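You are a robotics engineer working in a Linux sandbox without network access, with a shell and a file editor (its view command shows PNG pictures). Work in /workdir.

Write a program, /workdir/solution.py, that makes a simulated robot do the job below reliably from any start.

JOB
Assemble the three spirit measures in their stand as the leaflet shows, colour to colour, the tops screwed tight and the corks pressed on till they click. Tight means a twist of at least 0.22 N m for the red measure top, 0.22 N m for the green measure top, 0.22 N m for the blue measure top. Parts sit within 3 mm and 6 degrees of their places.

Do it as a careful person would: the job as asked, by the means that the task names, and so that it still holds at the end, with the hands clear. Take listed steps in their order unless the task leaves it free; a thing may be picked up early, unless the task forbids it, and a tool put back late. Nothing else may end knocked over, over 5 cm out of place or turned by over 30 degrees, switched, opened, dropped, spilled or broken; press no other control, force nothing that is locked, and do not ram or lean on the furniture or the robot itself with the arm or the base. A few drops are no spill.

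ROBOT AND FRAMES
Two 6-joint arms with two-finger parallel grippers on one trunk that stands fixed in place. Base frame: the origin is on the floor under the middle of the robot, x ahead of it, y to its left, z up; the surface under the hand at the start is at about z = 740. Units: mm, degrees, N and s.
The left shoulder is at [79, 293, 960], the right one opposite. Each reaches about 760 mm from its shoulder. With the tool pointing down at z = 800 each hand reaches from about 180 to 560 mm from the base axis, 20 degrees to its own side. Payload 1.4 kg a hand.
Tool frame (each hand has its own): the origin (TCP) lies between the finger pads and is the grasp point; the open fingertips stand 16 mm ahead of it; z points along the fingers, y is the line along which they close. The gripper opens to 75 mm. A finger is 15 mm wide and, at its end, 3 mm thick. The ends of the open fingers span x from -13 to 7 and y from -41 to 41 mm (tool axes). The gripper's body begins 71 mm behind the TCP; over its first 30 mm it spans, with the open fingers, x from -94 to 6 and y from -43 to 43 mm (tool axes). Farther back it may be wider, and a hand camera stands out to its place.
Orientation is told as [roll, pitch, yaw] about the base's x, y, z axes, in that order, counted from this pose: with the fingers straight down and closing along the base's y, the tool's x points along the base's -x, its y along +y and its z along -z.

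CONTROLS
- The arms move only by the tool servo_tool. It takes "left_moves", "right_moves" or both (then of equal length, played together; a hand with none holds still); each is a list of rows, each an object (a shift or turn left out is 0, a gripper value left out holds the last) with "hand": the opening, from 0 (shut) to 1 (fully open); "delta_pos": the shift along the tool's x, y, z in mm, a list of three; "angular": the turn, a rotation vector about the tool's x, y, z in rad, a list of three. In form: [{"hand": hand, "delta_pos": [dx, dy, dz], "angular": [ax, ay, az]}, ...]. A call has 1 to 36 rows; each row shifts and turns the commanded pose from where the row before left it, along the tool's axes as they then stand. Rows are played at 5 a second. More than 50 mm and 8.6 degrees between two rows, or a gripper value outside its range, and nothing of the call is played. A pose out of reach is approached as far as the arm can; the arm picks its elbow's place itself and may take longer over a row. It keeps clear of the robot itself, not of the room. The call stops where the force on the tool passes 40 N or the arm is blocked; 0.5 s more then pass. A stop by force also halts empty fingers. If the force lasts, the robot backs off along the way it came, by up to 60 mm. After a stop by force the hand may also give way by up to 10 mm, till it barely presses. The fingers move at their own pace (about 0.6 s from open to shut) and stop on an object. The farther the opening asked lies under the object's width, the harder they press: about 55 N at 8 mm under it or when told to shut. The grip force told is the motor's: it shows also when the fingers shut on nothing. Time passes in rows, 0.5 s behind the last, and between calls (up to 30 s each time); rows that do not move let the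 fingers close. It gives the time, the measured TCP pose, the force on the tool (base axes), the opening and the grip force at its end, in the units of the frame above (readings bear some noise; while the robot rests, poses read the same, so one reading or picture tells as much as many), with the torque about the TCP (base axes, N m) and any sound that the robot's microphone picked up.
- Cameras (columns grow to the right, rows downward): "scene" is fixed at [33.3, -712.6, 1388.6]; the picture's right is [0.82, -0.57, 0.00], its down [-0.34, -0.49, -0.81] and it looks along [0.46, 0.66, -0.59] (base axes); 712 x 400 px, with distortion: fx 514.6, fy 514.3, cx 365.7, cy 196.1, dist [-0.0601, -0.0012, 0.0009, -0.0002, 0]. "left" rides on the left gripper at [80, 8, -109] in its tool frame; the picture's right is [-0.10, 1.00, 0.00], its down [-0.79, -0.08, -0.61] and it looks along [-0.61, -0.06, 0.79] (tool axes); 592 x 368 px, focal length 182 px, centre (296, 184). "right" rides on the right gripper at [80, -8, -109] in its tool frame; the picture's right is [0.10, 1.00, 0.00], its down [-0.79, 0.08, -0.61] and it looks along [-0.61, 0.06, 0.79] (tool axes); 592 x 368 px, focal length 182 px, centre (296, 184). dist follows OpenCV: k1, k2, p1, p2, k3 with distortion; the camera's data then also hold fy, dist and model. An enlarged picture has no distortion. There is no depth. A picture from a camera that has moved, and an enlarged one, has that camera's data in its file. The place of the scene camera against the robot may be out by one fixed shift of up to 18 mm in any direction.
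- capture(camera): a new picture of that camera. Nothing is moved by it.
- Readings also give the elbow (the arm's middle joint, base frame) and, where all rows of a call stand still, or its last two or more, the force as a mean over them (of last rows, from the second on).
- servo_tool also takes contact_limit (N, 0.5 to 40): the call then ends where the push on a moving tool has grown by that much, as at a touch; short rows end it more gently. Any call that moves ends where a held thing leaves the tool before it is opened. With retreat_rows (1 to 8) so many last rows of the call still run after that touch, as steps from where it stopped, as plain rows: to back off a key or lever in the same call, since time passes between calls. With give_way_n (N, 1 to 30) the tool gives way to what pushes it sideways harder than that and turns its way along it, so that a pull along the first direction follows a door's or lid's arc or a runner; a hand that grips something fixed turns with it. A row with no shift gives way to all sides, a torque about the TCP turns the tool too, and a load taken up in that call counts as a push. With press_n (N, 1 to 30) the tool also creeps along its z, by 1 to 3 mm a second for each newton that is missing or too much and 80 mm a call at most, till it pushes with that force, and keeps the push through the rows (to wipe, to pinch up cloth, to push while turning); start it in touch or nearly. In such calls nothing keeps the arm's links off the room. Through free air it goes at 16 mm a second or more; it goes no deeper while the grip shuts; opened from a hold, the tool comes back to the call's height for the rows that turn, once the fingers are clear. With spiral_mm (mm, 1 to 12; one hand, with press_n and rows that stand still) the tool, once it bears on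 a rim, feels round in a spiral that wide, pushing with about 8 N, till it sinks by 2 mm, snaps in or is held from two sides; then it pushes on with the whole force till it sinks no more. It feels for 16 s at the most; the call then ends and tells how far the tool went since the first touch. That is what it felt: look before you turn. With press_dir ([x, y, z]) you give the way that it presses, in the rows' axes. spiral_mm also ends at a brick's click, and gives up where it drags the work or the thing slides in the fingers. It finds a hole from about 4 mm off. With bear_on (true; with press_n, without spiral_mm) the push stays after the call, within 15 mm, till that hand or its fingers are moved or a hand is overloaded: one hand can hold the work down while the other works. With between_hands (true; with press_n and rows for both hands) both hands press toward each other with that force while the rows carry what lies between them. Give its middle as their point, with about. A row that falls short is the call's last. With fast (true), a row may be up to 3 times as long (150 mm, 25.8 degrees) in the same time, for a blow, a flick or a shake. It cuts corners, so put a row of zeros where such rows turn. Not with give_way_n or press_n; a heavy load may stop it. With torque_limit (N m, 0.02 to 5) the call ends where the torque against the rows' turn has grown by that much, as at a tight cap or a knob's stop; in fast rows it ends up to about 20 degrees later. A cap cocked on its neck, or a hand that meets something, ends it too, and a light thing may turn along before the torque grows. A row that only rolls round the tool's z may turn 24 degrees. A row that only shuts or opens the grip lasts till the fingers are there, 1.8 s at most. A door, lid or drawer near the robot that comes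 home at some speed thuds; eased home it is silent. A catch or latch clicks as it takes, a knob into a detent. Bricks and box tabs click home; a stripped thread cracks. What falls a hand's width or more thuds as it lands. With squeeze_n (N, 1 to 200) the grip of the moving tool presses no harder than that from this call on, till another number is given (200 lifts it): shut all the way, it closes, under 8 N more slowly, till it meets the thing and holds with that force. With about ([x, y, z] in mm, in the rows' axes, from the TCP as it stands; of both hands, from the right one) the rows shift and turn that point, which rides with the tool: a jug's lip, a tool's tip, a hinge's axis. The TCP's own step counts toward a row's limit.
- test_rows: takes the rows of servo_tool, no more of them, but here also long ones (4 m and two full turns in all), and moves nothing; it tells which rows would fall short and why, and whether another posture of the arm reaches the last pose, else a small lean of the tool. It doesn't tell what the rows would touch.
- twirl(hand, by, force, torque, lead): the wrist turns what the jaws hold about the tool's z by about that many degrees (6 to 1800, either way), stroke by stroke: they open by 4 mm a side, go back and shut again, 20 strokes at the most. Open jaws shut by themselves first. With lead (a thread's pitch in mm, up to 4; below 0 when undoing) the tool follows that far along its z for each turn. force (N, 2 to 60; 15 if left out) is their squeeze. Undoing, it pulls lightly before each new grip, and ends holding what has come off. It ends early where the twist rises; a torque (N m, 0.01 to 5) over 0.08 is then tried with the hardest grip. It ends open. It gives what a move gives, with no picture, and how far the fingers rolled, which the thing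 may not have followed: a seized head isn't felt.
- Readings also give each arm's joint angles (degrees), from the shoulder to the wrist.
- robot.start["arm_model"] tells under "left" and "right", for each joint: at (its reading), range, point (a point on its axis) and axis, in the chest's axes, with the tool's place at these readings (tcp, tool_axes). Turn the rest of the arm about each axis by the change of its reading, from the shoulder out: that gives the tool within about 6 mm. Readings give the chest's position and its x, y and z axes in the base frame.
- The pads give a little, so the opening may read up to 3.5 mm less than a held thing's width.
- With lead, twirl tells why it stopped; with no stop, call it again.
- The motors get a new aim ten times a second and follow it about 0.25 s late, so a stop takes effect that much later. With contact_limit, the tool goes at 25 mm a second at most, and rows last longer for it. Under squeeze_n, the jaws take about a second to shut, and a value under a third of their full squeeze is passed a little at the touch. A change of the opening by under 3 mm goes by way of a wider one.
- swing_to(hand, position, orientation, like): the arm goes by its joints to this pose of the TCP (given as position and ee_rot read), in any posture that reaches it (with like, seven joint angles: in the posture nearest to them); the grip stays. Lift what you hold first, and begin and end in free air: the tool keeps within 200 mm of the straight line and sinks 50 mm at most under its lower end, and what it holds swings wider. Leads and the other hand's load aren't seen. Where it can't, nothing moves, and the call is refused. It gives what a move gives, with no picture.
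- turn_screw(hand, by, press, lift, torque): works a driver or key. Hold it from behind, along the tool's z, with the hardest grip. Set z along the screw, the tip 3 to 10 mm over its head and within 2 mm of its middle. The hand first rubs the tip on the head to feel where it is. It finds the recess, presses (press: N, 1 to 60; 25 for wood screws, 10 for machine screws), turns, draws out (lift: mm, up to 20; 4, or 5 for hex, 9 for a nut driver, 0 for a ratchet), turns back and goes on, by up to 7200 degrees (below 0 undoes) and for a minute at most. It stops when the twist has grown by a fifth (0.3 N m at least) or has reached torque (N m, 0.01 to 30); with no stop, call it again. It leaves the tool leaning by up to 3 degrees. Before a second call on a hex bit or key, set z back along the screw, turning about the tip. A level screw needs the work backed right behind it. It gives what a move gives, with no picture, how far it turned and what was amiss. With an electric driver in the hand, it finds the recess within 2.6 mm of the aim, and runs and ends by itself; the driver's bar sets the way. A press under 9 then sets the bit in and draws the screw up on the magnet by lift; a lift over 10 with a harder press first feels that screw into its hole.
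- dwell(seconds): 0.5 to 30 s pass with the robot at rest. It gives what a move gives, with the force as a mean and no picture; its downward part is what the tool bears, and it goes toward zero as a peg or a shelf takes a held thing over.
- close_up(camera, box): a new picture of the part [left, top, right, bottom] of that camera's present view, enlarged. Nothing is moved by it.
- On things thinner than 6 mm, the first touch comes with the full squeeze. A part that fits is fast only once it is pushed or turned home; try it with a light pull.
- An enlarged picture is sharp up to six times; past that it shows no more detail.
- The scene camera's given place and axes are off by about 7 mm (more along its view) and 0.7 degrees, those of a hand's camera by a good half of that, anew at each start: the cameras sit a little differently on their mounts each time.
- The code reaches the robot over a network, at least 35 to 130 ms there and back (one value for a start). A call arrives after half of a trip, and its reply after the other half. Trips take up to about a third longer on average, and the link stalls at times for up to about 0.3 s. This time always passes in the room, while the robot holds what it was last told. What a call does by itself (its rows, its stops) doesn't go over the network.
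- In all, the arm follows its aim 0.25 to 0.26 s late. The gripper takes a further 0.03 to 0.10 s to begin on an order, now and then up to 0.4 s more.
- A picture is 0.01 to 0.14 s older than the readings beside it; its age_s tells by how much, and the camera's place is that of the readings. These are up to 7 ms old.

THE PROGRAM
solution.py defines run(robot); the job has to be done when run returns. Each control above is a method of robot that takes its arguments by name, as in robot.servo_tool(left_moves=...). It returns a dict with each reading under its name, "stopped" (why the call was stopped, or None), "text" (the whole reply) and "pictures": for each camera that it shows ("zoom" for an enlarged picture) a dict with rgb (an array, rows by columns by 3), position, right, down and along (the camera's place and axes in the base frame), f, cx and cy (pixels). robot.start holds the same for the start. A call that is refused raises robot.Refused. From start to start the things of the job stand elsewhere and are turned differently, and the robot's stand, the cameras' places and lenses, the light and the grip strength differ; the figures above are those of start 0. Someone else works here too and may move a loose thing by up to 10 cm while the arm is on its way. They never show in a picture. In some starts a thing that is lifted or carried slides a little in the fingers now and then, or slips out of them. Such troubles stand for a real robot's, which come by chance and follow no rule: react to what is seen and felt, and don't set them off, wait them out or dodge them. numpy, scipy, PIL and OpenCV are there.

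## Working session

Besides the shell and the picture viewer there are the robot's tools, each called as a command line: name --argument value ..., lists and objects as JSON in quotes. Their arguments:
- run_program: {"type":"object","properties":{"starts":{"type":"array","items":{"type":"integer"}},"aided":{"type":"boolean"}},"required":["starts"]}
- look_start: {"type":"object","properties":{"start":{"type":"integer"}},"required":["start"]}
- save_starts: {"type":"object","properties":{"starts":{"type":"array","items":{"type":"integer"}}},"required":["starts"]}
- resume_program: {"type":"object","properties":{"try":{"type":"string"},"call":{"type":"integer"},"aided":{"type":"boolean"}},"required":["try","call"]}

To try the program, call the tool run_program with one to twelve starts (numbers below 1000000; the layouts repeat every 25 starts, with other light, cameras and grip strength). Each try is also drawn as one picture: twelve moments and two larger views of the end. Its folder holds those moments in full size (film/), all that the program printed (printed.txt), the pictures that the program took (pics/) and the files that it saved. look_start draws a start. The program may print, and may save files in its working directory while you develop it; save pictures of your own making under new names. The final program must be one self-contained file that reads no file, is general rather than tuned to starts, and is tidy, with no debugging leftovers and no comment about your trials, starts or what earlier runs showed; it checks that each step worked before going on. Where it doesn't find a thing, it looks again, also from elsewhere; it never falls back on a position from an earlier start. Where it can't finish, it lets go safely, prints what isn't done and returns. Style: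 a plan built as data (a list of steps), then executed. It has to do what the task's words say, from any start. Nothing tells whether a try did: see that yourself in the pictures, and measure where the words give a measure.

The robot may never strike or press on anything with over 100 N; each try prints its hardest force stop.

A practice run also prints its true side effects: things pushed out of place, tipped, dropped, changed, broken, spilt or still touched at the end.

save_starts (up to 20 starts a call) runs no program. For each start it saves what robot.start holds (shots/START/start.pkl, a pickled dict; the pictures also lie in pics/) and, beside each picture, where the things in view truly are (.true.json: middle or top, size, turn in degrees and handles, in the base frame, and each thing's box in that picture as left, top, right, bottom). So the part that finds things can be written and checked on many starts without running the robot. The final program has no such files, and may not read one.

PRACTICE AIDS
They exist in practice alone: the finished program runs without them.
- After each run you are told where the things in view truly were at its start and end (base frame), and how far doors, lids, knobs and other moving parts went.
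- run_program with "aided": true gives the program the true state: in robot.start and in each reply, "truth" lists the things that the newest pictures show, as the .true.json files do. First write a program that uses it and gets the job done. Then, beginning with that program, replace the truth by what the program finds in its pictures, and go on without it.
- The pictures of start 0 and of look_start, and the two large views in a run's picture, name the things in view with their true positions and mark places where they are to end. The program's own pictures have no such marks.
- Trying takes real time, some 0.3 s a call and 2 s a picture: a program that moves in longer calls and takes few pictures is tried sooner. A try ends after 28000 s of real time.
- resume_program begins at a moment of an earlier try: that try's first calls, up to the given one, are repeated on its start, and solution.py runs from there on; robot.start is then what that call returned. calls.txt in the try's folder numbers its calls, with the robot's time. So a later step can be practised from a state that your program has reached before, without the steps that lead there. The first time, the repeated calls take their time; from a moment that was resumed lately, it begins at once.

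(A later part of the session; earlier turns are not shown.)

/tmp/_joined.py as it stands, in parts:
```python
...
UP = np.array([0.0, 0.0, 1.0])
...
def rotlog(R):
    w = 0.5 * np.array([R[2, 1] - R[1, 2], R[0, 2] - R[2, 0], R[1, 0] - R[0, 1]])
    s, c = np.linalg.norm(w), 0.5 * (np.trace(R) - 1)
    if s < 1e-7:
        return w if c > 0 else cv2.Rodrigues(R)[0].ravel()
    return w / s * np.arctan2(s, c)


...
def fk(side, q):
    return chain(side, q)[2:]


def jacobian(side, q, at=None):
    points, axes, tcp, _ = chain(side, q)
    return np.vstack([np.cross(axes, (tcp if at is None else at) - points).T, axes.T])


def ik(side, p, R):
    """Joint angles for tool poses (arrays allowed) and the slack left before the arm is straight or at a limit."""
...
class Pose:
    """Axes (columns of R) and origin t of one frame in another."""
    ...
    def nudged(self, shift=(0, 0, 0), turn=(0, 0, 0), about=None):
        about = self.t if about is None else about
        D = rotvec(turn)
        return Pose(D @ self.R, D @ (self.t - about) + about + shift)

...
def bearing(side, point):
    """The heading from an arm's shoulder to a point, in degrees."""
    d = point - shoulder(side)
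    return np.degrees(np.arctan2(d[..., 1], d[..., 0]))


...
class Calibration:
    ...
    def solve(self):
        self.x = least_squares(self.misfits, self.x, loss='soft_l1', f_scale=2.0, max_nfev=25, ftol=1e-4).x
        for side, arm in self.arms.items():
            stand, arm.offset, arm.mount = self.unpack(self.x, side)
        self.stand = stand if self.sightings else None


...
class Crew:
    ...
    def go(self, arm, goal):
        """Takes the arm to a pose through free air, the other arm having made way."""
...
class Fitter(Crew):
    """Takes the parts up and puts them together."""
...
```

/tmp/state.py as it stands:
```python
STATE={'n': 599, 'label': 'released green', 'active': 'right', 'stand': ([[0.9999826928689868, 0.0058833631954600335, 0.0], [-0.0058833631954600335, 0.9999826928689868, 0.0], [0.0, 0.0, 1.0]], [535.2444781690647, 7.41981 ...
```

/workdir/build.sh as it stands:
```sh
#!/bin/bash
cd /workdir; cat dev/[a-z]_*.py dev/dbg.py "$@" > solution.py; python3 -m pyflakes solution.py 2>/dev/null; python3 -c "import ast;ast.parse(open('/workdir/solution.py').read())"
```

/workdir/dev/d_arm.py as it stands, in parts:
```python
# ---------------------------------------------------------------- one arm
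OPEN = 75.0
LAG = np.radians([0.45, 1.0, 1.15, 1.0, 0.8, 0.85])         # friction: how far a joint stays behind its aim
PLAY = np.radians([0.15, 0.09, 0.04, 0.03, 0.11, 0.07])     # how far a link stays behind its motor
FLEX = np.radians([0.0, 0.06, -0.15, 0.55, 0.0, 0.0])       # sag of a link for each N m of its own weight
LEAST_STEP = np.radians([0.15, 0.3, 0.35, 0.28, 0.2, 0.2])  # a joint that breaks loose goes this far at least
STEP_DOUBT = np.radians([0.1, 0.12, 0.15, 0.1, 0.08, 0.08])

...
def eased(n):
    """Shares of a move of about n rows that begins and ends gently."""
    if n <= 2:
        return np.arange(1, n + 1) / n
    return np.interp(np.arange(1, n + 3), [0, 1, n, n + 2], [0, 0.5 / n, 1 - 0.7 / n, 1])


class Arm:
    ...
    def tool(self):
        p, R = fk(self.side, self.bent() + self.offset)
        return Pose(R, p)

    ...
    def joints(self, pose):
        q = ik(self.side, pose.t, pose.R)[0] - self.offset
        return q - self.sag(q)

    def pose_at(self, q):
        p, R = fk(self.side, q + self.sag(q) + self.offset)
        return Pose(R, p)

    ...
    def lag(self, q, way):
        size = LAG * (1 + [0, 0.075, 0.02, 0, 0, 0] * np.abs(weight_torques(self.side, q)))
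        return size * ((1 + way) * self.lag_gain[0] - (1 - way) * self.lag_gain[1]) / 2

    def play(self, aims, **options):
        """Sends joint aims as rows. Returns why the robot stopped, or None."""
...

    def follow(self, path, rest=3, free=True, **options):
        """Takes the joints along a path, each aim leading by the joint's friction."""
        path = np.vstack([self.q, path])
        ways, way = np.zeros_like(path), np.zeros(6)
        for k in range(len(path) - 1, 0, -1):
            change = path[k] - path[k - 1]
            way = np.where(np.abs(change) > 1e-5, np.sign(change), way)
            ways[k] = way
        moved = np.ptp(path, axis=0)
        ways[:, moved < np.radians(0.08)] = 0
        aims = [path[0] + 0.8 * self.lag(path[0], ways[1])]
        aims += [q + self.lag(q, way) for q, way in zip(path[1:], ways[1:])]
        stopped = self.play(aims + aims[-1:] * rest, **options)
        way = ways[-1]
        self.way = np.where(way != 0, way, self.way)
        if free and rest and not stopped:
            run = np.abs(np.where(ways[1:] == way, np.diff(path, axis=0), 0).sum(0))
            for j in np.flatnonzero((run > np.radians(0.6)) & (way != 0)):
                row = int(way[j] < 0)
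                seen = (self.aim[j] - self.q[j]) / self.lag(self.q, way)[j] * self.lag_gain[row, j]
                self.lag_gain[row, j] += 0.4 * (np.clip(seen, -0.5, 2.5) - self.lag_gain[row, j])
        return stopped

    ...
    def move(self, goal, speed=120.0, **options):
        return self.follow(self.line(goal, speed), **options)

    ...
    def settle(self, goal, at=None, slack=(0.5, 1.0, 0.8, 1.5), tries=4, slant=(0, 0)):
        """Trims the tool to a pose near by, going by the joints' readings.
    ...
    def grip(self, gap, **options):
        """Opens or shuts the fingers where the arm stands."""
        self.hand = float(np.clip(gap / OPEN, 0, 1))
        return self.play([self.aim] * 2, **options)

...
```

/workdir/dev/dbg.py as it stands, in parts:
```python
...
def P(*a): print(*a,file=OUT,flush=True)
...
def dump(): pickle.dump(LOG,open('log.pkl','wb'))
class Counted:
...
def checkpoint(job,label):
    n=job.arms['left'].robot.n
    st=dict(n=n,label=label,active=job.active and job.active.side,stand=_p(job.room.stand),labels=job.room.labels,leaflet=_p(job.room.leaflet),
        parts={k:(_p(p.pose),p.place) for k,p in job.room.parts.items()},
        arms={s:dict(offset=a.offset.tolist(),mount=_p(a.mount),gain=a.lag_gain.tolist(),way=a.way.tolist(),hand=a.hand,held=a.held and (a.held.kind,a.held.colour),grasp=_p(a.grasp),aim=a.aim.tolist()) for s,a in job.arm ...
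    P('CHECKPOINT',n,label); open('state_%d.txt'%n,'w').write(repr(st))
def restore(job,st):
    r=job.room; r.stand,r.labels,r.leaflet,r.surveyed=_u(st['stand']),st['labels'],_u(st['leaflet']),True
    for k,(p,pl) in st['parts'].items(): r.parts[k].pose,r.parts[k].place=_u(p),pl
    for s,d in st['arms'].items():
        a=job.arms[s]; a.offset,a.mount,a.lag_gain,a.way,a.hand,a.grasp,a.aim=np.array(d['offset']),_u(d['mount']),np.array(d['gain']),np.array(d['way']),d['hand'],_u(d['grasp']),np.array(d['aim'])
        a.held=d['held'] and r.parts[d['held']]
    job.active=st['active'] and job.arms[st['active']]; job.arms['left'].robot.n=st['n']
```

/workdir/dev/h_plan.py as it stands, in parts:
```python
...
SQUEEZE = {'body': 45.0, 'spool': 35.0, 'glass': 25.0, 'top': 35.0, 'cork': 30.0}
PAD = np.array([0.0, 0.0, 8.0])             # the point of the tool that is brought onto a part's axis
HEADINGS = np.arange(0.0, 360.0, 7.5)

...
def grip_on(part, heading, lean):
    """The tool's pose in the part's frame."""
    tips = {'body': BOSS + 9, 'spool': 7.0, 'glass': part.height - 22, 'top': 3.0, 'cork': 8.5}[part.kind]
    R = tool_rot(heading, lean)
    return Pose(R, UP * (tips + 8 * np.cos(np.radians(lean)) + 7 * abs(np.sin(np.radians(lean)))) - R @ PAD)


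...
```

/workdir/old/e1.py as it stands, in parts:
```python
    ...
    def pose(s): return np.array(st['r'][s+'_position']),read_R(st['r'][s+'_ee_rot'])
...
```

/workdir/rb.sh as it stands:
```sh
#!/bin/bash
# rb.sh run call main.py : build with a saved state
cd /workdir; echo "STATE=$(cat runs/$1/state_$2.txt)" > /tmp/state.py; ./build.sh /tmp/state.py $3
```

```bash
cd /workdir; cat runs/012_start2/out.txt | tr -s ' ' | cut -c1-200 | head -40
```

```text
tip [ 528.65 -421.25 740.74]
[0 0 0 0] lag [ 0.1 0.16 0.02 -0.09 0.16 0.01] W [ 0. -0.4 2.3 0.09 -0.03 0.06] tau [0.13 1.12 0.72 0.26 0.04 0.01] moved [ 0.29 -0.42 1.25] None
[ 0 0 -3 0] lag [0.03 1.02 0.67 1.45 0.05 0.12] W [-0.7 0.1 3. 0.09 0. 0.01] tau [ 0.03 1.26 0.58 0.12 0.06 -0.04] moved [-0.19 -0.06 0.25] None
[ 0 0 -6 0] lag [0.03 1.88 1.25 3.12 0.02 0.13] W [ 0.8 -1.1 5. 0.15 0.01 0.03] tau [ 0.4 2.53 1.81 0.68 -0.02 -0.02] moved [-0.59 -0.04 -0.89] None
[ 0 0 -10 0] lag [0.12 3.04 2.1 5.19 0.07 0.12] W [ 1.4 -1.3 9.1 0.11 0.01 0.09] tau [ 0.36 4.6 3.24 1.23 -0.03 0.06] moved [-1.4 -0.31 -2.22] None
[ 0 0 -15 0] lag [ 0.1 4.57 3.03 7.66 -0.08 0.14] W [ 0.6 -1.1 11.8 0.08 -0.05 0.13] tau [ 0.32 5.76 3.74 1.35 -0.03 0.1 ] moved [-3.37 0.04 -4.02] None
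[ 0 0 -20 0] lag [ 0.14 6.04 3.92 10.34 -0.14 0.26] W [ 0.9 -2. 18.6 0.09 -0.04 0.08] tau [ 0.76 9.02 5.83 2.08 -0.2 0.09] moved [-5.12 -0.03 -6.15] None
[ 0 0 -25 0] lag [0. 0. 0. 0. 0. 0.] W [-1.2 1.6 6.2 -0.12 0.11 -0.14] tau [-0.48 2.55 1.12 0.19 0. -0.09] moved [-0.84 -0.75 -0.5 ] stopped in row 5 (right hand): the arm was blocked (hand on somethi
[ 0. 0. -25. -0.1] lag [0. 0. 0. 0. 0. 0.] W [-1.3 0.8 4.8 0. 0.08 -0.1 ] tau [-0.13 1.91 0.75 0.08 -0.01 -0.09] moved [-0.77 -1.25 -0.28] stopped in row 8 (right hand): the arm was blocked (hand on s
[ 0. 0. -25. -0.2] lag [0. 0. 0. 0. 0. 0.] W [-1.5 0.6 5.8 -0.08 0.09 -0.16] tau [ 0.06 2.36 1. 0.16 -0.15 -0.08] moved [-1.34 -2. -0.37] stopped in row 8 (right hand): the arm was blocked (hand on so
[ 0. 0. -25. -0.3] lag [0. 0. 0. 0. 0. 0.] W [-2.4 0.1 6.3 0.09 -0.02 0.03] tau [ 0.21 2.52 0.92 0.12 -0. -0. ] moved [-0.91 -2.43 -0.22] stopped in row 8 (right hand): the arm was blocked (hand on so
[ 0. 0. -25. -0.4] lag [0. 0. 0. 0. 0. 0.] W [-0.7 0.7 4.8 -0.04 0.06 -0.13] tau [-0.12 2.05 1.02 0.25 -0.04 -0.1 ] moved [-1.23 -2.19 -0.39] stopped in row 8 (right hand): the arm was blocked (hand o
[ 0. 0. -25. -0.5] lag [0. 0. 0. 0. 0. 0.] W [-2.1 0.1 6.7 0.1 -0.02 0.02] tau [ 0.19 2.76 1.14 0.21 0.01 -0.02] moved [-0.92 -2.46 -0.25] stopped in row 8 (right hand): the arm was blocked (hand on s
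[ 0. 0. -25. -0.6] lag [0. 0. 0. 0. 0. 0.] W [-1.5 0.5 6.7 0.02 0.05 -0.06] tau [ 0. 2.81 1.28 0.26 -0.02 -0.05] moved [-1.16 -2.42 -0.42] stopped in row 8 (right hand): the arm was blocked (hand on s
[ 0. 0. -25. -0.3] lag [0. 0. 0. 0. 0. 0.] W [-3. 0. 6.3 0.06 0.03 0.08] tau [ 0.28 2.37 0.66 -0.06 -0.05 0.07] moved [-0.85 -2.38 -0.23] stopped in row 8 (right hand): the arm was blocked (hand on so
[ 0 0 -25 0] lag [0. 0. 0. 0. 0. 0.] W [-2.9 -0.4 4.9 0.01 0.02 -0.05] tau [ 0.59 1.76 0.35 -0.14 -0.22 0.01] moved [-0.97 -1.13 -0.08] stopped in row 8 (right hand): the arm was blocked (hand on some
[ 0. 0. -25. 0.2] lag [0. 0. 0. 0. 0. 0.] W [-2.5 1.6 6. -0.06 0.11 -0.16] tau [-0.31 2.19 0.56 -0.12 -0.02 -0.12] moved [-1.25 -0.65 -0.61] stopped in row 8 (right hand): the arm was blocked (hand on
[ 0. 0. -25. 0.4] lag [0. 0. 0. 0. 0. 0.] W [-2.2 0.9 7. -0.04 0.06 -0.11] tau [-0.06 2.8 1.07 0.12 -0.06 -0.07] moved [-0.62 -0.54 -0.21] stopped in row 8 (right hand): the arm was blocked (hand on s
[ 0. 0. -25. 0.6] lag [0. 0. 0. 0. 0. 0.] W [-1.3 2.3 5.3 -0.09 0.11 -0.13] tau [-0.81 2.06 0.75 0.04 0.14 -0.12] moved [-1.07 -0.04 -0.34] stopped in row 8 (right hand): the arm was blocked (hand on 
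[ 0 0 -25 0] lag [0. 0. 0. 0. 0. 0.] W [-2.8 0.7 5.6 0.03 -0.01 -0.1 ] tau [ 0.1 2.08 0.51 -0.07 -0.04 -0.1 ] moved [-0.72 -1.06 0.06] stopped in row 8 (right hand): the arm was blocked (hand on somet
[ 0 4 -25 0] lag [0. 0. 0. 0. 0. 0.] W [-1.1 2.5 5.2 -0.06 0.07 -0.18] tau [-0.89 2.08 0.81 0.1 0.19 -0.2 ] moved [-0.86 0.77 -0.62] stopped in row 8 (right hand): the arm was blocked (hand on somethi
[ 0 8 -25 0] lag [0. 0. 0. 0. 0. 0.] W [-1.5 1.1 5.2 -0.09 0.08 -0.11] tau [-0.24 2.06 0.79 0.08 -0.04 -0.06] moved [-0.61 1.15 -0.45] stopped in row 8 (right hand): the arm was blocked (hand on somet
[ 0 12 -25 0] lag [0. 0. 0. 0. 0. 0.] W [-1. 0.6 4.2 -0.01 0.07 -0.08] tau [-0.09 1.7 0.72 0.1 -0.01 -0.06] moved [-1.16 2.6 -1.12] stopped in row 9 (right hand): the arm was blocked (hand on somethin
[ 0 0 -25 0] lag [0. 0. 0. 0. 0. 0.] W [-1.7 1.2 7.1 -0.09 0.07 -0.15] tau [-0.22 2.93 1.26 0.23 -0.06 -0.09] moved [-0.99 -0.44 -0.45] stopped in row 8 (right hand): the arm was blocked (hand on some
[ 0 -4 -25 0] lag [0. 0. 0. 0. 0. 0.] W [-3.2 -1.2 7. 0.09 -0.01 0.08] tau [ 0.88 2.75 0.93 0.07 -0.22 0.11] moved [-1.11 -2.68 0.12] stopped in row 8 (right hand): the arm was blocked (hand on someth
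[ 0 -8 -25 0] lag [-1.94 7.44 3.43 11.44 7.18 -1.46] W [-0.6 6.8 24.4 0.43 -0.11 0.31] tau [-3.44 10.95 6.01 1.83 1.5 -0.24] moved [-8.5 -7.17 -8.33] None
[ 0 -12 -25 0] lag [-3.08 7.25 3.42 10.05 11.2 -2.34] W [ 0.7 10.7 23.7 0.55 -0.17 0.25] tau [-5.4 10.74 5.98 1.87 2.26 -0.55] moved [-7.17 -9.6 -7.21] None
[ 0 0 -25 0] lag [0. 0. 0. 0. 0. 0.] W [-2.6 0.9 6.2 -0.02 0.05 -0.07] tau [-0.05 2.35 0.69 -0.04 -0.04 -0.05] moved [-1.1 -1.54 -0.44] stopped in row 6 (right hand): the arm was blocked (hand on some
[ 5 0 -25 0] lag [ 0.52 6.97 3.08 7.12 -1.51 0.37] W [-4. -1.2 22.8 0.13 -0.02 0.13] tau [ 0.92 9.97 5.07 1.39 -0.22 0.14] moved [-4.17 0.35 -6.62] None
[ 10 0 -25 0] lag [ 0.82 6.34 1.62 0.83 -2.57 0.57] W [-10.8 -0.1 25.1 0.04 0.11 0.03] tau [ 1.29 9.62 3.01 0.03 -0.46 0.15] moved [-1.37 1.73 -4.97] None
[ 0 0 -25 0] lag [0. 0. 0. 0. 0. 0.] W [-2.3 0.2 4.9 -0.14 0.07 -0.19] tau [ 0.37 1.83 0.5 -0.05 -0.3 -0.05] moved [-1.02 -1.56 -0.43] stopped in row 7 (right hand): the arm was blocked (hand on somet
[ -5 0 -25 0] lag [0. 0. 0. 0. 0. 0.] W [-1.8 -0.1 3.6 0.14 -0.07 0.07] tau [ 0.2 1.4 0.41 0.01 0.07 -0. ] moved [-1.69 -2.54 -0.63] stopped in row 9 (right hand): the arm was blocked (hand on somethi
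[-10 0 -25 0] lag [0. 0. 0. 0. 0. 0.] W [-0.8 0.5 1.9 0. 0.03 -0.04] tau [-0.1 0.68 0.17 -0.04 0.01 -0.04] moved [-6.21 -2.13 -1.24] stopped in row 10 (right hand): the arm was blocked (hand on someth
[ 0 0 -25 0] lag [0. 0. 0. 0. 0. 0.] W [-3.2 0.3 7.5 0.03 0.07 -0.05] tau [ 0.3 2.83 0.86 -0.05 -0.12 -0.02] moved [-3.49 -2.15 -0.27] stopped in row 8 (right hand): the arm was blocked (hand on somet
[ 0 0 -20 0] lag [ 0.23 6.16 3.39 10.14 -0.51 -0.12] W [-1.1 0.7 21.2 0.12 -0.02 -0.02] tau [-0.18 9.6 5.45 1.67 0.1 -0.09] moved [-9.56 -0.56 -7.95] None
[ 0 0 -15 0] lag [ 0.18 4.68 2.66 7.43 -0.4 -0.15] W [-2.7 0.8 19.2 0.09 0. -0.05] tau [-0. 8.39 4.32 1.15 0.01 -0.08] moved [-6.81 -0.59 -5.17] None
[ 0 0 -10 0] lag [ 0.05 3.22 1.69 4.97 -0.4 -0.16] W [-3.1 0.5 14.4 0.05 0.04 -0.04] tau [ 0.17 6.08 2.85 0.63 -0.08 -0.03] moved [-4.68 -0.18 -3.12] None
[ 0 0 -5 0] lag [ 0.07 1.69 0.75 2.29 -0.26 -0.28] W [-3.1 1.1 9.2 0.02 0.02 -0.07] tau [-0.08 3.65 1.35 0.13 0. -0.07] moved [-3.61 -0.18 -1.67] None
[0 0 0 0] lag [ 0.13 0.22 -0.22 -0.47 -0.13 -0.29] W [-4. 0.8 6. 0. 0. -0.1] tau [ 0.2 2.02 0.15 -0.33 -0.1 -0.07] moved [-2.95 -0.55 -0.05] None
tip [ 320.76 -449.39 739.87]
```

```bash
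cd /workdir; grep -m1 -o 'stopped in.*' runs/012_start2/out.txt; cat runs/012_start2/out.txt | tr -s ' ' | cut -c1-160 | sed -n '41,68p'
```

```text
stopped in row 5 (right hand): the arm was blocked (hand on something outside); the commanded pose is now the measured one
[0 0 0 0] lag [ 0.26 0.15 0.04 -0.22 -0.34 0.11] W [-0.4 -0.4 5.1 0.1 -0.12 -0.03] tau [ 0.2 1.54 0.83 -0.01 0.02 -0.02] moved [-1.32 -2.13 0.95] None
[ 0 0 -3 0] lag [ 0.2 0.71 0.35 -0.5 -0.4 0.12] W [-0.6 0.1 5.6 0.17 -0.06 -0.02] tau [ 0.09 1.52 0.64 -0.2 0.11 -0.03] moved [-1.36 -1.73 0.68] None
[ 0 0 -6 0] lag [ 0.26 1.18 0.75 -0.8 -0.41 0.12] W [-1.2 0.1 8.1 0.26 -0.08 -0.02] tau [ 0.18 2.13 0.8 -0.37 0.14 -0.03] moved [-1.35 -1.94 0.23] None
[ 0 0 -10 0] lag [ 0.26 1.96 1.12 -1.1 -0.49 0.13] W [-0.3 0.1 12.3 0.37 -0.06 0. ] tau [ 0.02 3.47 1.75 -0.27 0.27 -0.03] moved [-1.43 -1.85 -0.06] None
[ 0 0 -15 0] lag [ 0.27 2.85 1.6 -1.44 -0.62 0.16] W [-0.5 -1.7 17.4 0.52 -0.16 0. ] tau [ 0.55 5.14 2.89 -0.11 0.15 0.02] moved [-1.71 -1.84 -0.82] None
[ 0 0 -20 0] lag [ 0.45 3.64 2.15 -1.86 -0.32 0.17] W [-0.6 -0.6 21.9 0.47 -0.11 0.08] tau [ 0.18 6.32 3.31 -0.32 0.25 0.07] moved [-1.84 -1.33 -1.88] None
[ 0 0 -25 0] lag [ 0.45 4.6 2.56 -2.25 -0.42 0.29] W [-0.1 -0.9 25.7 0.43 0.02 0.11] tau [ 0.15 7.46 4.06 -0.3 0.13 0.12] moved [-2.46 -1.02 -2.42] None
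[ 0. 0. -25. -0.1] lag [ 0.39 4.59 2.66 -2.33 -0.38 0.76] W [-0.2 -1.2 25.9 0.38 0.04 0.1 ] tau [ 0.26 7.54 4.13 -0.28 0.03 0.14] moved [-2.17 -1.26 -2.21] None
[ 0. 0. -25. -0.2] lag [ 0.35 4.58 2.62 -2.34 -0.3 1.33] W [ 0.3 -0.6 25.7 0.33 0.02 0.18] tau [-0.06 7.55 4.2 -0.21 0.14 0.18] moved [-2.58 -1.11 -2.35] None
[ 0. 0. -25. -0.3] lag [ 0.32 4.6 2.6 -2.32 -0.29 1.91] W [ 0.3 -1.3 26.1 0.33 0.04 0.24] tau [ 0.07 7.72 4.39 -0.14 0.03 0.27] moved [-2.77 -1.46 -2.33] None
[ 0. 0. -25. -0.4] lag [ 0.28 4.58 2.63 -2.35 -0.27 2.39] W [ 0.7 -0.4 26. 0.31 0.04 0.29] tau [-0.29 7.68 4.35 -0.15 0.18 0.28] moved [-2.86 -1.62 -2.31] None
[ 0. 0. -25. -0.5] lag [ 0.37 4.53 2.65 -2.34 -0.16 2.94] W [ 0. -1.4 25.5 0.33 0.03 0.44] tau [-0.06 7.51 4.21 -0.18 0.03 0.48] moved [-3.14 -2.19 -2.52] None
[ 0. 0. -25. -0.6] lag [ 0.35 4.54 2.67 -2.34 -0.11 3.51] W [-0.2 -1.8 26.3 0.32 0.04 0.55] tau [-0.03 7.75 4.35 -0.19 -0.04 0.61] moved [-3.14 -2.48 -2.45] Non
[ 0. 0. -25. -0.3] lag [ 0.38 4.56 2.62 -2.25 -0.3 1.91] W [-0.3 -1.7 26.2 0.3 0.05 0.31] tau [ 0.2 7.69 4.27 -0.21 -0.1 0.38] moved [-2.68 -1.87 -2.49] None
[ 0 0 -25 0] lag [ 0.47 4.57 2.56 -2.34 -0.46 0.3 ] W [ 0.4 -1.3 26. 0.27 0.07 -0.05] tau [ 0.34 7.7 4.4 -0.13 -0.08 -0. ] moved [-3.05 -0.99 -2.52] None
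[ 0. 0. -25. 0.2] lag [ 0.6 4.57 2.62 -2.36 -0.45 -0.75] W [ 0.8 -0.5 25.4 0.28 0.07 -0.2 ] tau [ 0.21 7.51 4.29 -0.13 0.07 -0.2 ] moved [-2.6 -0.84 -2.42] None
[ 0. 0. -25. 0.4] lag [ 0.7 4.56 2.53 -2.34 -0.57 -1.88] W [ 1.1 -0.5 26.5 0.21 0.09 -0.38] tau [ 0.35 7.89 4.58 -0.07 -0.01 -0.37] moved [-3.05 -0.37 -2.7 ] No
[ 0. 0. -25. 0.6] lag [ 0.84 4.57 2.57 -2.32 -0.67 -2.93] W [ 0.8 0.4 26.8 0.21 0.09 -0.5 ] tau [ 0.27 7.85 4.34 -0.23 0.07 -0.51] moved [-2.68 -0.6 -2.55] None
[ 0 0 -25 0] lag [ 0.47 4.57 2.66 -2.33 -0.45 0.3 ] W [-0.2 0.1 26.9 0.25 0.11 -0.04] tau [ 0.04 7.71 4.02 -0.44 0.04 -0.03] moved [-2.35 -1.33 -2.31] None
[ 0 4 -25 0] lag [ 1.13 4.85 2.98 0.34 -3.78 1.04] W [ 1.4 -3.1 25.6 0.04 0.13 -0.01] tau [ 0.64 7.93 5.08 0.31 -0.45 0.11] moved [-4.62 1.75 -3.12] None
[ 0 8 -25 0] lag [ 1.78 5.01 3.65 2.73 -7.47 1.8 ] W [ 0.2 -7.2 26.3 -0.06 0.15 -0.04] tau [ 1.96 8.3 5.55 0.49 -1.25 0.28] moved [-6.51 3.4 -3.53] None
[ 0 12 -25 0] lag [ 2.5 5.22 4.22 5.43 -11. 2.64] W [ 0.2 -10.5 25.3 -0.19 0.14 -0.03] tau [ 2.83 8.37 6.1 0.92 -1.82 0.42] moved [-7.7 4.64 -4.02] None
[ 0 0 -25 0] lag [ 0.47 4.55 2.71 -2.33 -0.45 0.3 ] W [-0.2 0.3 25.8 0.26 0.01 -0.02] tau [-0.03 7.45 3.89 -0.37 0.13 -0.03] moved [-2.04 -1.53 -2.26] None
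[ 0 -4 -25 0] lag [ 0.06 4.31 2.07 -5.04 3.17 -0.47] W [-0.4 3. 25.1 0.43 0.03 -0.02] tau [-0.74 6.86 3.06 -0.81 0.64 -0.15] moved [-2.23 -3.67 -2.05] None
[ 0 -8 -25 0] lag [-0.66 4.02 1.48 -7.73 6.7 -1.21] W [ 0.9 5.9 26.1 0.64 -0.02 -0.02] tau [-1.75 7.07 3.07 -0.91 1.36 -0.31] moved [-1.47 -4.86 -1.92] None
[ 0 -12 -25 0] lag [ -1.36 3.72 0.88 -10.41 10.27 -2.07] W [-2.2 8.7 26.4 0.75 -0.14 0.05] tau [-2.1 6.4 1.44 -1.83 1.66 -0.31] moved [-0.68 -5.84 -1.89] None
[ 0 0 -25 0] lag [ 0.46 4.54 2.61 -2.34 -0.43 0.29] W [ 0.7 -0.5 27.1 0.3 0.02 0.05] tau [-0.02 8.03 4.56 -0.13 0.13 0.05] moved [-2.78 -0.96 -2.57] None
[ 5 0 -25 0] lag [ 0.85 3.9 1.35 -8.72 -2.35 0.73] W [-3.3 -0.5 26.9 0.23 0.2 -0.03] tau [ 0.68 7.17 2.94 -1.07 -0.3 0.07] moved [ 0.3 0.59 -2.01] None
```

```bash
cd /workdir; python3 - <<'E'
s=open('dev/d_arm.py').read()
s=s.replace("""STEP_DOUBT =""","""STIFFNESS = np.array([80.0, 80.0, 80.0, 10.0, 10.0, 10.0])  # N m for each radian between a joint and its aim
STEP_DOUBT =""")
s=s.replace("""    def follow(self, path, rest=3, free=True, **options):
        \"\"\"Takes the joints along a path, each aim leading by the joint's friction.\"\"\"
""","""    def strain(self, q, point, push, twist=0.0):
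        \"\"\"How far the aims must lead for a downward push (N) on a point of the tool and a twist (N m) about it.\"\"\"
        J = jacobian(self.side, q + self.offset, self.pose_at(q)(point))
        return (-1e-3 * push * J[2] + twist * J[5]) / STIFFNESS

    def follow(self, path, rest=3, free=True, push=0.0, **options):
        \"\"\"Takes the joints along a path, each aim leading by the joint's friction and by what the push asks for.\"\"\"
""")
s=s.replace("""        stopped = self.play(aims + aims[-1:] * rest, **options)
""","""        if push:
            aims = [aim + self.strain(q, PAD, push) for aim, q in zip(aims, path)]
        stopped = self.play(aims + aims[-1:] * rest, **options)
""")
s=s.replace("""        if free and rest and not stopped:
""","""        if free and rest and not stopped:
            LOG.append(('lag', self.side, self.q.copy(), self.aim.copy(), way.copy(), np.abs(np.where(ways[1:] == way, np.diff(path, axis=0), 0).sum(0)), path[-1] - path[-2], self.lag_gain.copy())) #D
        if free and rest and not stopped and ik(self.side, *fk(self.side, self.aim))[1] > 25:
""")
s=s.replace("OPEN = 75.0\n","OPEN = 75.0\nPAD = np.array([0.0, 0.0, 8.0])             # the point of the tool that is brought onto a part's axis\n")
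open('dev/d_arm.py','w').write(s)
s=open('dev/h_plan.py').read()
s=s.replace("PAD = np.array([0.0, 0.0, 8.0])             # the point of the tool that is brought onto a part's axis\n","")
open('dev/h_plan.py','w').write(s)
s=open('dev/dbg.py').read()
s+='''def truth(job,*names):
    r=job.arms['left'].robot.capture(camera='scene'); out=[t for n in names for t in r.get('truth',[]) if t['name']==n]
    P('    TRUTH',*['%s %s yaw %s tilt %s;'%(t['name'][-4:],t['centre'],t['yaw'],t['tilt']) for t in out]); return out
def rd(arm):
    r=arm.reply; s=arm.side
    return 'lag %s F %s T %s gap %.1f gf %.1f %s %s'%(np.degrees(arm.aim-arm.q),r[s+'_contact_force'],r[s+'_wrist_torque'],arm.gap,r[s+'_grasp_force'],r['stopped'] or '',{k:v for k,v in r.items() if 'sound' in k or 'heard' in k} or '')
'''
open('dev/dbg.py','w').write(s)
E
cat > e9.py <<'E'

def run(robot):
    job=Fitter(Counted(robot)); restore(job,STATE); room=job.room; arm=job.arms['right']
    try:
        arm.move(arm.tool().nudged(UP*40),60)
        for colour,lean,sq in (('blue',30,6),):
            part=room.parts['top',colour]; part.pose=Pose(t=part.pose.t)
            b=bearing('right',part.pose.t); h0,h1=b+42,b-42
            at=lambda h:part.pose*grip_on(part,h,lean)
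            P('slack',[ik('right',at(h).t,at(h).R)[1] for h in (h0,b,h1)])
            arm.hand=(43+16)/75
            job.go(arm,at(h0).nudged(UP*40))
            def sweep(a,b,step=7.5,**o):
                return arm.follow([arm.joints(at(a+(b-a)*s)) for s in eased(int(abs(b-a)/step)+1)],**o)
            def see():
                f=job.see(arm,part,part.pose,(4,4,3,1,1,3),7); part.pose=Pose(t=f.pose.t); return f
            see(); arm.move(at(h0),60); see(); arm.settle(at(h0),slack=(0.8,0.8,1.0,3),tries=3)
            names=(colour+' measure top',colour+' measure body')
            truth(job,*names)
            for k in range(22):
                P('STROKE',k,arm.reply['clock'],'off',at(h0).t-arm.tool().t)
                arm.grip(0,squeeze_n=sq); arm.play([arm.aim]*3)
                sweep(h0,h1,free=False,push=4); P('  end ',rd(arm),'off',at(h1).t-arm.tool().t); truth(job,*names)
                if k==0: P(arm.reply['text'])
                arm.play([arm.q+arm.lag(arm.q,np.zeros(6))]*2)
                arm.grip(59); P('  open',rd(arm))
                sweep(h1,h0); f=see(); t=truth(job,*names)
                if f.support<0.5 or t[1]['tilt']>2: break
                if np.linalg.norm(at(h0).t-arm.tool().t)>1.5: arm.settle(at(h0),slack=(0.8,0.8,1.0,3),tries=2)
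                checkpoint(job,'stroke')
    finally: dump()
E
./rb.sh 010_start2 599 e9.py
```

```text
(no output)
```

resume_program --try "010_start2" --call 599 --aided true

```text
start 2: the program ran to its end; ended at 1171 s after 241 calls; force stops 0; side effects: none; picture: runs/013_start2/film.png
truly, at the start (base frame, mm): red measure body middle [649.0, 62.0, 781.0], turned 50.0 degrees; valve spool middle [661.0, 373.0, 750.0], turned -76.0 degrees; short sight glass middle [620.0, 190.0, 758.0], turned -163.0 degrees; green measure body middle [467.0, 220.0, 788.0], turned 68.0 degrees; valve spool middle [395.0, 138.0, 750.0], turned 53.0 degrees; medium sight glass middle [349.0, -15.0, 764.0], turned 5.0 degrees; blue measure body middle [307.0, 181.0, 797.0], turned 106.0 degrees; valve spool middle [441.0, 302.0, 750.0], turned 65.0 degrees; tall sight glass middle [387.0, 389.0, 774.0], turned -98.0 degrees; red measure top middle [700.0, -357.0, 757.0], turned 121.0 degrees; red collared cork middle [424.0, 52.0, 754.0], turned -50.0 degrees; green measure top middle [567.0, -274.0, 757.0], turned 168.0 degrees; green collared cork middle [425.0, -290.0, 754.0], turned 58.0 degrees; blue measure top middle [429.0, -151.0, 757.0], turned 140.0 degrees; blue collared cork middle [625.0, -128.0, 754.0], turned 66.0 degrees
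truly, at the end (base frame, mm): red measure body middle [551.0, 104.0, 789.0], turned 90.0 degrees; valve spool middle [550.0, -84.0, 803.0], turned 107.0 degrees; short sight glass middle [551.0, 105.0, 806.0], turned 167.0 degrees; green measure body middle [549.0, 10.0, 796.0], turned 90.0 degrees; valve spool middle [551.0, 104.0, 803.0], turned 60.0 degrees; medium sight glass middle [549.0, 10.0, 812.0], turned 22.0 degrees; blue measure body middle [550.0, -84.0, 805.0], turned 88.0 degrees; valve spool middle [549.0, 10.0, 803.0], turned 19.0 degrees; tall sight glass middle [551.0, -84.0, 822.0], turned -151.0 degrees; red collared cork middle [424.0, 52.0, 754.0], turned -50.0 degrees; green measure top middle [549.0, 10.0, 858.0], turned -115.0 degrees; green collared cork middle [425.0, -290.0, 754.0], turned 58.0 degrees; blue measure top middle [550.0, -84.0, 873.0], turned 121.0 degrees; blue collared cork middle [625.0, -128.0, 754.0], turned 66.0 degrees; leaflet middle [810.0, -4.0, 873.0], turned -94.0 degrees
```

```bash
cd /workdir; cat runs/013_start2/out.txt | grep -v 'trim\|CHECK\|  open\|STROKE' | tr -s ' ' | cut -c1-190 | sed 's/see blue top//; s/ sd .*//' | head -130; grep CHECK runs/013_start2/out.txt | tr '\n' ' '
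```

```text
slack [np.float64(51.37014748912054), np.float64(74.67071820801624), np.float64(51.3701474891206)]
  sup 0.73 263 [ 0.78 -1.45 0.14] [0.04 0.3 0. ]
  sup 0.72 293 [-1.41 2.8 -1.3 ] [0.24 0.36 0. ]
 TRUTH top [550.0, -84.0, 877.0] yaw 141.0 tilt 0; body [550.0, -84.0, 805.0] yaw 90.0 tilt 0;
 end lag [ 0.28 2.56 -0.77 2.26 0.65 0.69] F [-4.5, -2.7, 1.5] T [0.0, 0.01, 0.06] gap 41.4 gf 4.7 off [ 3.54 -0.42 4.84]
 TRUTH top [549.0, -84.0, 876.0] yaw 58.0 tilt 0; body [550.0, -84.0, 806.0] yaw 89.0 tilt 0;
clock: 815.2
left_position: [259.2, 502.6, 990.0]
left_ee_rot: [-0.5, -15.1, 45.1]
left_contact_force: [0.0, 0.5, 0.2]
left_mean force: [0.37, 0.25, -0.14]
left_wrist_torque: [0.01, 0.0, -0.01]
left_finger_gap: 74.8
left_grasp_force: 0.2
left_joint angles: [-45.8, -1.7, 0.0, 103.2, 63.4, 89.3, -0.7]
left_elbow: [68.8, 309.1, 1224.0]
right_position: [540.7, -72.1, 881.3]
right_ee_rot: [3.1, -32.3, -20.0]
right_contact_force: [-4.5, -2.7, 1.5]
right_mean force: [-3.87, -2.84, 1.75]
right_wrist_torque: [0.0, 0.01, 0.06]
right_finger_gap: 41.4
right_grasp_force: 4.7
right_joint angles: [28.9, 45.8, 0.0, 65.3, 44.1, 111.5, 43.2]
right_elbow: [243.0, -199.1, 1144.0]
right joints allow a turn about the tool's z of: [70.0, -170.0]
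chest position: [-0.0, 0.1, 959.9]
chest axes: [[1.0, 0.0, 0.0], [0.0, 1.0, 0.0], [0.0, 0.0, 1.0]]
  sup 0.74 303 [-0.68 -0.39 0.06] [ 0.19 0.37 -0. ]
 TRUTH top [550.0, -84.0, 876.0] yaw 58.0 tilt 0; body [550.0, -84.0, 805.0] yaw 89.0 tilt 0;
 end lag [ 0.23 2.76 -1.18 3.24 0.1 0.8 ] F [-3.3, -3.0, 2.0] T [0.02, -0.06, 0.07] gap 42.0 gf 7.4 off [ 1.45 -0.25 4.37]
 TRUTH top [548.0, -85.0, 876.0] yaw -26.0 tilt 1; body [549.0, -85.0, 806.0] yaw 88.0 tilt 1;
  sup 0.77 301 [ 0.15 -0.7 -0.64] [ 0.14 0.39 -0. ]
 TRUTH top [550.0, -85.0, 876.0] yaw -26.0 tilt 0; body [550.0, -85.0, 805.0] yaw 88.0 tilt 0;
 end lag [ 0.21 2.95 -0.72 2.65 0.06 0.9 ] F [-3.4, -2.0, 2.3] T [-0.04, -0.02, 0.11] gap 42.4 gf 7.1 off [ 0.79 -0.53 0.94]
 TRUTH top [550.0, -85.0, 876.0] yaw -108.0 tilt 0; body [550.0, -85.0, 805.0] yaw 88.0 tilt 0;
  sup 0.77 303 [ 0.21 0.23 -0.23] [ 0.18 0.39 -0. ]
 TRUTH top [550.0, -85.0, 876.0] yaw -108.0 tilt 0; body [550.0, -85.0, 805.0] yaw 88.0 tilt 0;
 end lag [ 0.23 2.67 -0.81 2.6 0.32 0.62] F [-3.0, -1.6, 2.1] T [0.06, 0.02, 0.07] gap 42.2 gf 3.4 off [ 1.97 -0.79 4.38]
 TRUTH top [550.0, -85.0, 876.0] yaw 172.0 tilt 0; body [550.0, -85.0, 805.0] yaw 88.0 tilt 0;
  sup 0.77 303 [-0.12 -0.11 -0.12] [0.24 0.41 0. ]
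 TRUTH top [550.0, -85.0, 876.0] yaw 172.0 tilt 0; body [550.0, -85.0, 805.0] yaw 88.0 tilt 0;
 end lag [ 0.24 2.9 -0.96 2.7 0.2 0.71] F [-4.4, -2.2, 2.7] T [-0.02, 0.0, 0.12] gap 41.6 gf 7.3 off [ 1.75 -0.34 3.23]
 TRUTH top [549.0, -85.0, 875.0] yaw 89.0 tilt 0; body [550.0, -85.0, 806.0] yaw 88.0 tilt 0;
  sup 0.78 303 [-0.09 -0.21 -0.59] [0.22 0.42 0. ]
 TRUTH top [550.0, -85.0, 875.0] yaw 89.0 tilt 0; body [550.0, -85.0, 805.0] yaw 88.0 tilt 0;
 end lag [ 0.17 3.12 -1.46 2.91 0.25 0.9 ] F [-3.6, -1.7, 1.8] T [-0.01, 0.03, 0.11] gap 42.4 gf 6.5 off [ 2.26 -0.84 3.55]
 TRUTH top [549.0, -85.0, 875.0] yaw 7.0 tilt 0; body [550.0, -85.0, 806.0] yaw 88.0 tilt 0;
  sup 0.75 301 [-0.02 0.02 0.02] [ 0.22 0.41 -0. ]
 TRUTH top [550.0, -85.0, 875.0] yaw 7.0 tilt 0; body [550.0, -85.0, 805.0] yaw 88.0 tilt 0;
 end lag [ 0.21 2.86 -1.71 2.87 0.8 0.2 ] F [-4.1, -3.3, 0.8] T [0.14, -0.02, 0.1] gap 42.8 gf 6.2 off [ 4.42 -1.5 7.66]
 TRUTH top [548.0, -84.0, 875.0] yaw -75.0 tilt 1; body [549.0, -85.0, 806.0] yaw 88.0 tilt 1;
  sup 0.76 303 [-0. 0.14 -0.48] [0.17 0.38 0. ]
 TRUTH top [550.0, -85.0, 875.0] yaw -75.0 tilt 0; body [550.0, -85.0, 805.0] yaw 88.0 tilt 0;
 end lag [ 0.14 2.61 -2.12 2.86 1.41 0.51] F [-4.4, -3.4, 0.4] T [0.17, -0.01, 0.09] gap 41.8 gf 5.5 off [ 7.12 -2.53 12.01]
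 TRUTH top [547.0, -84.0, 875.0] yaw -155.0 tilt 2; body [549.0, -84.0, 806.0] yaw 88.0 tilt 2;
  sup 0.74 303 [ 0.05 -0.11 -0.42] [0.19 0.41 0. ]
 TRUTH top [550.0, -85.0, 874.0] yaw -155.0 tilt 0; body [550.0, -85.0, 805.0] yaw 88.0 tilt 0;
 end lag [ 0.12 3.57 -2.07 3.29 -0.02 0.81] F [-4.3, -2.7, 1.6] T [0.0, -0.03, 0.1] gap 41.8 gf 5.4 off [ 2.02 -0.66 2.37]
 TRUTH top [549.0, -85.0, 874.0] yaw 121.0 tilt 0; body [550.0, -85.0, 806.0] yaw 88.0 tilt 0;
  sup 0.74 303 [ 0.04 -0.35 0.03] [ 0.16 0.36 -0. ]
 TRUTH top [550.0, -85.0, 874.0] yaw 121.0 tilt 0; body [550.0, -85.0, 805.0] yaw 88.0 tilt 0;
 end lag [ 0.07 3.33 -0.88 2.13 -0.26 0.75] F [-3.2, -2.2, 3.6] T [-0.06, 0.03, 0.11] gap 42.2 gf 7.8 off [ 1.23 -0.77 -0.59]
 TRUTH top [550.0, -85.0, 874.0] yaw 39.0 tilt 0; body [550.0, -85.0, 805.0] yaw 88.0 tilt 0;
  sup 0.73 303 [ 0. 0.04 -0.24] [ 0.15 0.38 -0. ]
 TRUTH top [550.0, -85.0, 874.0] yaw 39.0 tilt 0; body [550.0, -85.0, 805.0] yaw 88.0 tilt 0;
 end lag [ 0.04 3.56 -1.92 2.84 -0.11 0.57] F [-4.3, -2.8, 2.2] T [-0.06, 0.02, 0.07] gap 42.6 gf 6.6 off [ 2.45 -1.07 2.51]
 TRUTH top [550.0, -85.0, 874.0] yaw -43.0 tilt 0; body [550.0, -85.0, 805.0] yaw 88.0 tilt 0;
  sup 0.74 301 [-0.21 0.06 -0.63] [0.23 0.48 0. ]
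 TRUTH top [550.0, -85.0, 874.0] yaw -43.0 tilt 0; body [550.0, -85.0, 805.0] yaw 88.0 tilt 0;
 end lag [ 0.11 3.49 -1.45 2.53 -0.26 0.67] F [-3.0, -2.3, 3.1] T [-0.09, 0.01, 0.09] gap 41.6 gf 4.3 off [ 1.01 -0.57 0.85]
 TRUTH top [550.0, -86.0, 873.0] yaw -123.0 tilt 0; body [550.0, -85.0, 806.0] yaw 88.0 tilt 0;
  sup 0.72 301 [ 0.14 -0.17 -0.11] [0.22 0.41 0. ]
 TRUTH top [550.0, -85.0, 873.0] yaw -123.0 tilt 0; body [550.0, -85.0, 805.0] yaw 89.0 tilt 0;
 end lag [ 0.14 2.91 -1.95 2.55 1.07 0.26] F [-2.5, -1.9, 0.7] T [0.13, -0.05, 0.06] gap 42.2 gf 10.2 off [ 5.73 -2.31 9.49]
 TRUTH top [548.0, -85.0, 873.0] yaw 155.0 tilt 1; body [549.0, -85.0, 806.0] yaw 88.0 tilt 1;
  sup 0.74 301 [-0.17 0.17 -0.35] [ 0.2 0.39 -0. ]
 TRUTH top [550.0, -85.0, 873.0] yaw 155.0 tilt 0; body [550.0, -85.0, 805.0] yaw 88.0 tilt 0;
 end lag [0. 0. 0. 0. 0. 0.] F [3.6, 2.8, 1.1] T [-0.12, 0.0, -0.09] gap 40.6 gf 0.5 stopped in row 15 (right hand): the held thing left the tool; the commanded pose is now the measured one 
 TRUTH top [559.0, -85.0, 874.0] yaw 133.0 tilt 4; body [554.0, -85.0, 806.0] yaw 90.0 tilt 4;
  sup 0.74 301 [ 0.62 -0.04 0.16] [0.19 0.32 0. ]
 TRUTH top [550.0, -85.0, 873.0] yaw 133.0 tilt 0; body [550.0, -85.0, 805.0] yaw 90.0 tilt 0;
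 end lag [ 0.49 3.49 -2.19 3.62 1.97 3.55] F [-3.7, -3.3, 1.6] T [0.08, -0.01, 0.28] gap 42.4 gf 6.8 off [ 2.85 -1.28 5.95]
 TRUTH top [547.0, -84.0, 873.0] yaw 130.0 tilt 1; body [549.0, -85.0, 806.0] yaw 88.0 tilt 1;
  sup 0.75 303 [-0.28 0.56 0.15] [0.23 0.32 0. ]
 TRUTH top [550.0, -85.0, 873.0] yaw 131.0 tilt 0; body [550.0, -85.0, 805.0] yaw 88.0 tilt 0;
 end lag [0. 0. 0. 0. 0. 0.] F [2.4, 1.5, 2.0] T [-0.01, 0.01, -0.04] gap 41.6 gf 7.0 stopped in row 16 (right hand): the held thing left the tool; the commanded pose is now the measured one
 TRUTH top [551.0, -84.0, 873.0] yaw 128.0 tilt 0; body [551.0, -84.0, 806.0] yaw 89.0 tilt 0;
  sup 0.72 301 [ 0.67 0.01 -0.21] [ 0.14 0.34 -0. ]
 TRUTH top [551.0, -85.0, 873.0] yaw 128.0 tilt 0; body [551.0, -85.0, 805.0] yaw 90.0 tilt 0;
 end lag [ 0.5 2.78 -2.16 3.7 2.32 4.18] F [-3.9, -3.4, -0.1] T [0.07, -0.06, 0.32] gap 41.6 gf 8.0 off [ 4.99 -0.73 12.38]
 TRUTH top [549.0, -85.0, 873.0] yaw 124.0 tilt 0; body [550.0, -85.0, 806.0] yaw 88.0 tilt 0;
  sup 0.72 304 [-0.89 -0.09 -0.32] [ 0.21 0.42 -0. ]
 TRUTH top [550.0, -85.0, 873.0] yaw 125.0 tilt 0; body [550.0, -85.0, 805.0] yaw 88.0 tilt 0;
 end lag [ 0.41 2.79 -2.68 4.03 2.24 4.02] F [-3.6, -2.8, 0.8] T [0.1, -0.04, 0.33] gap 41.6 gf 7.9 off [ 6.24 -0.8 14.33]
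 TRUTH top [550.0, -85.0, 873.0] yaw 124.0 tilt 0; body [550.0, -85.0, 806.0] yaw 88.0 tilt 0;
  sup 0.71 306 [ 0.14 -0.63 0.23] [ 0.25 0.42 -0. ]
 TRUTH top [550.0, -85.0, 873.0] yaw 124.0 tilt 0; body [550.0, -85.0, 805.0] yaw 89.0 tilt 0;
 end lag [ 0.4 2.75 -2.3 3.64 2.07 3.16] F [-4.5, -3.0, 1.0] T [0.07, 0.0, 0.18] gap 41.8 gf 3.2 off [ 5.59 -1.29 12.64]
 TRUTH top [547.0, -85.0, 873.0] yaw 122.0 tilt 1; body [549.0, -85.0, 806.0] yaw 88.0 tilt 1;
  sup 0.73 303 [ 0.17 0.63 -0.07] [ 0.2 0.39 -0. ]
 TRUTH top [550.0, -85.0, 873.0] yaw 123.0 tilt 0; body [550.0, -85.0, 805.0] yaw 88.0 tilt 0;
 end lag [ 0.48 3.39 -2.87 4.57 1.89 3.41] F [-2.7, -3.1, 0.2] T [0.05, -0.08, 0.15] gap 41.8 gf 3.6 off [ 3.39 -0.85 9.05]
 TRUTH top [547.0, -84.0, 873.0] yaw 122.0 tilt 1; body [549.0, -84.0, 806.0] yaw 88.0 tilt 1;
  sup 0.72 304 [-0.18 0.41 0.09] [0.21 0.4 0. ]
 TRUTH top [550.0, -84.0, 873.0] yaw 123.0 tilt 0; body [550.0, -84.0, 805.0] yaw 88.0 tilt 0;
 end lag [ 0.56 3.65 -2.85 4.82 1.54 3.46] F [-3.6, -3.1, 1.4] T [-0.01, 0.0, 0.09] gap 41.6 gf 3.0 off [1.3 0.03 6.1 ]
 TRUTH top [547.0, -84.0, 873.0] yaw 121.0 tilt 1; body [549.0, -84.0, 806.0] yaw 88.0 tilt 1;
  sup 0.73 303 [-0.11 -0.1 -0.02] [0.24 0.41 0. ]
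 TRUTH top [550.0, -84.0, 873.0] yaw 122.0 tilt 0; body [550.0, -84.0, 805.0] yaw 88.0 tilt 0;
 end lag [ 0.56 3.34 -2.59 4.46 1.68 3.16] F [-3.5, -3.0, 1.5] T [0.05, -0.03, 0.12] gap 41.6 gf 2.9 off [ 1.99 -0.31 7.82]
 TRUTH top [547.0, -84.0, 873.0] yaw 121.0 tilt 2; body [549.0, -84.0, 806.0] yaw 88.0 tilt 2;
  sup 0.73 303 [-0.09 0.08 -0.07] [ 0.16 0.39 -0. ]
 TRUTH top [550.0, -84.0, 873.0] yaw 121.0 tilt 0; body [550.0, -84.0, 805.0] yaw 88.0 tilt 0;
CHECKPOINT 619 stroke CHECKPOINT 630 stroke CHECKPOINT 641 stroke CHECKPOINT 652 stroke CHECKPOINT 663 stroke CHECKPOINT 674 stroke CHECKPOINT 685 stroke CHECKPOINT 696 stroke CHECKPOINT 707 stroke CHECKPOINT 718 stroke CHECKPOINT 729 stroke CHECKPOINT 740 stroke CHECKPOINT 751 stroke CHECKPOINT 762 stroke CHECKPOINT 773 stroke CHECKPOINT 784 stroke CHECKPOINT 795 stroke CHECKPOINT 804 stroke CHECKPOINT 813 stroke CHECKPOINT 822 stroke CHECKPOINT 831 stroke CHECKPOINT 840 stroke 
```

```bash
cd /workdir; cat > e11.py <<'E'

def run(robot):
    job=Fitter(Counted(robot)); restore(job,STATE); room=job.room; arm=job.arms['right']
    try:
        colour,lean='blue',30
        part=room.parts['top',colour]
        b=bearing('right',part.pose.t); h0,h1=b+42,b-42
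        at=lambda h:part.pose*grip_on(part,h,lean)
        names=(colour+' measure top',colour+' measure body')
        truth(job,*names)
        arm.grip(0,squeeze_n=40); arm.play([arm.aim]*3)
        h=h0; last=arm.joints(at(h))
        for k in range(30):
            h-=4 if k<3 else 2; q=arm.joints(at(h)); way=np.sign(q-last); last=q
            aim=q+arm.lag(q,way)+arm.strain(q,PAD,4)
            st=arm.play([aim]*3)
            J=jacobian('right',arm.q+arm.offset,arm.tool()(PAD)); J[:3]/=1000
            W=np.linalg.solve(J.T,STIFFNESS*(arm.aim-arm.q-arm.lag(q,way)))
            P('%.0f'%(h0-h),rd(arm),'W',W,'turned %.1f'%np.degrees(rotlog(arm.tool().R@at(h0).R.T)[2])); t=truth(job,*names)
            extra=[l for l in arm.reply['text'].split('\n') if not l.startswith(('left','right','chest','clock'))]
            if extra: P(extra, [k for k in arm.reply if not k.startswith(('left','right','chest','clock'))])
            if st or t[1]['tilt']>5: break
        arm.play([arm.q+arm.lag(arm.q,np.zeros(6))]*2)
        arm.grip(59); truth(job,*names)
    finally: dump()
E
./rb.sh 013_start2 751 e11.py
```

```text
(no output)
```

resume_program --try "013_start2" --call 751 --aided true

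```text
start 2: the program ran to its end; ended at 1072 s after 66 calls; force stops 0; side effects: none; picture: runs/014_start2/film.png
truly, at the start (base frame, mm): red measure body middle [649.0, 62.0, 781.0], turned 50.0 degrees; valve spool middle [661.0, 373.0, 750.0], turned -76.0 degrees; short sight glass middle [620.0, 190.0, 758.0], turned -163.0 degrees; green measure body middle [467.0, 220.0, 788.0], turned 68.0 degrees; valve spool middle [395.0, 138.0, 750.0], turned 53.0 degrees; medium sight glass middle [349.0, -15.0, 764.0], turned 5.0 degrees; blue measure body middle [307.0, 181.0, 797.0], turned 106.0 degrees; valve spool middle [441.0, 302.0, 750.0], turned 65.0 degrees; tall sight glass middle [387.0, 389.0, 774.0], turned -98.0 degrees; red measure top middle [700.0, -357.0, 757.0], turned 121.0 degrees; red collared cork middle [424.0, 52.0, 754.0], turned -50.0 degrees; green measure top middle [567.0, -274.0, 757.0], turned 168.0 degrees; green collared cork middle [425.0, -290.0, 754.0], turned 58.0 degrees; blue measure top middle [429.0, -151.0, 757.0], turned 140.0 degrees; blue collared cork middle [625.0, -128.0, 754.0], turned 66.0 degrees
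truly, at the end (base frame, mm): red measure body middle [551.0, 104.0, 789.0], turned 90.0 degrees; valve spool middle [550.0, -86.0, 803.0], turned 99.0 degrees; short sight glass middle [551.0, 105.0, 806.0], turned 167.0 degrees; green measure body middle [549.0, 10.0, 796.0], turned 90.0 degrees; valve spool middle [551.0, 104.0, 803.0], turned 60.0 degrees; medium sight glass middle [549.0, 10.0, 812.0], turned 22.0 degrees; blue measure body middle [550.0, -85.0, 805.0], turned 89.0 degrees; valve spool middle [549.0, 10.0, 803.0], turned 19.0 degrees; tall sight glass middle [551.0, -85.0, 822.0], turned -151.0 degrees; red measure top middle [700.0, -357.0, 757.0], turned 121.0 degrees; green measure top middle [549.0, 10.0, 858.0], turned -115.0 degrees; green collared cork middle [425.0, -290.0, 754.0], turned 58.0 degrees; blue measure top middle [550.0, -85.0, 873.0], turned 112.0 degrees; blue collared cork middle [625.0, -128.0, 754.0], turned 66.0 degrees; leaflet middle [810.0, -4.0, 873.0], turned -94.0 degrees
```

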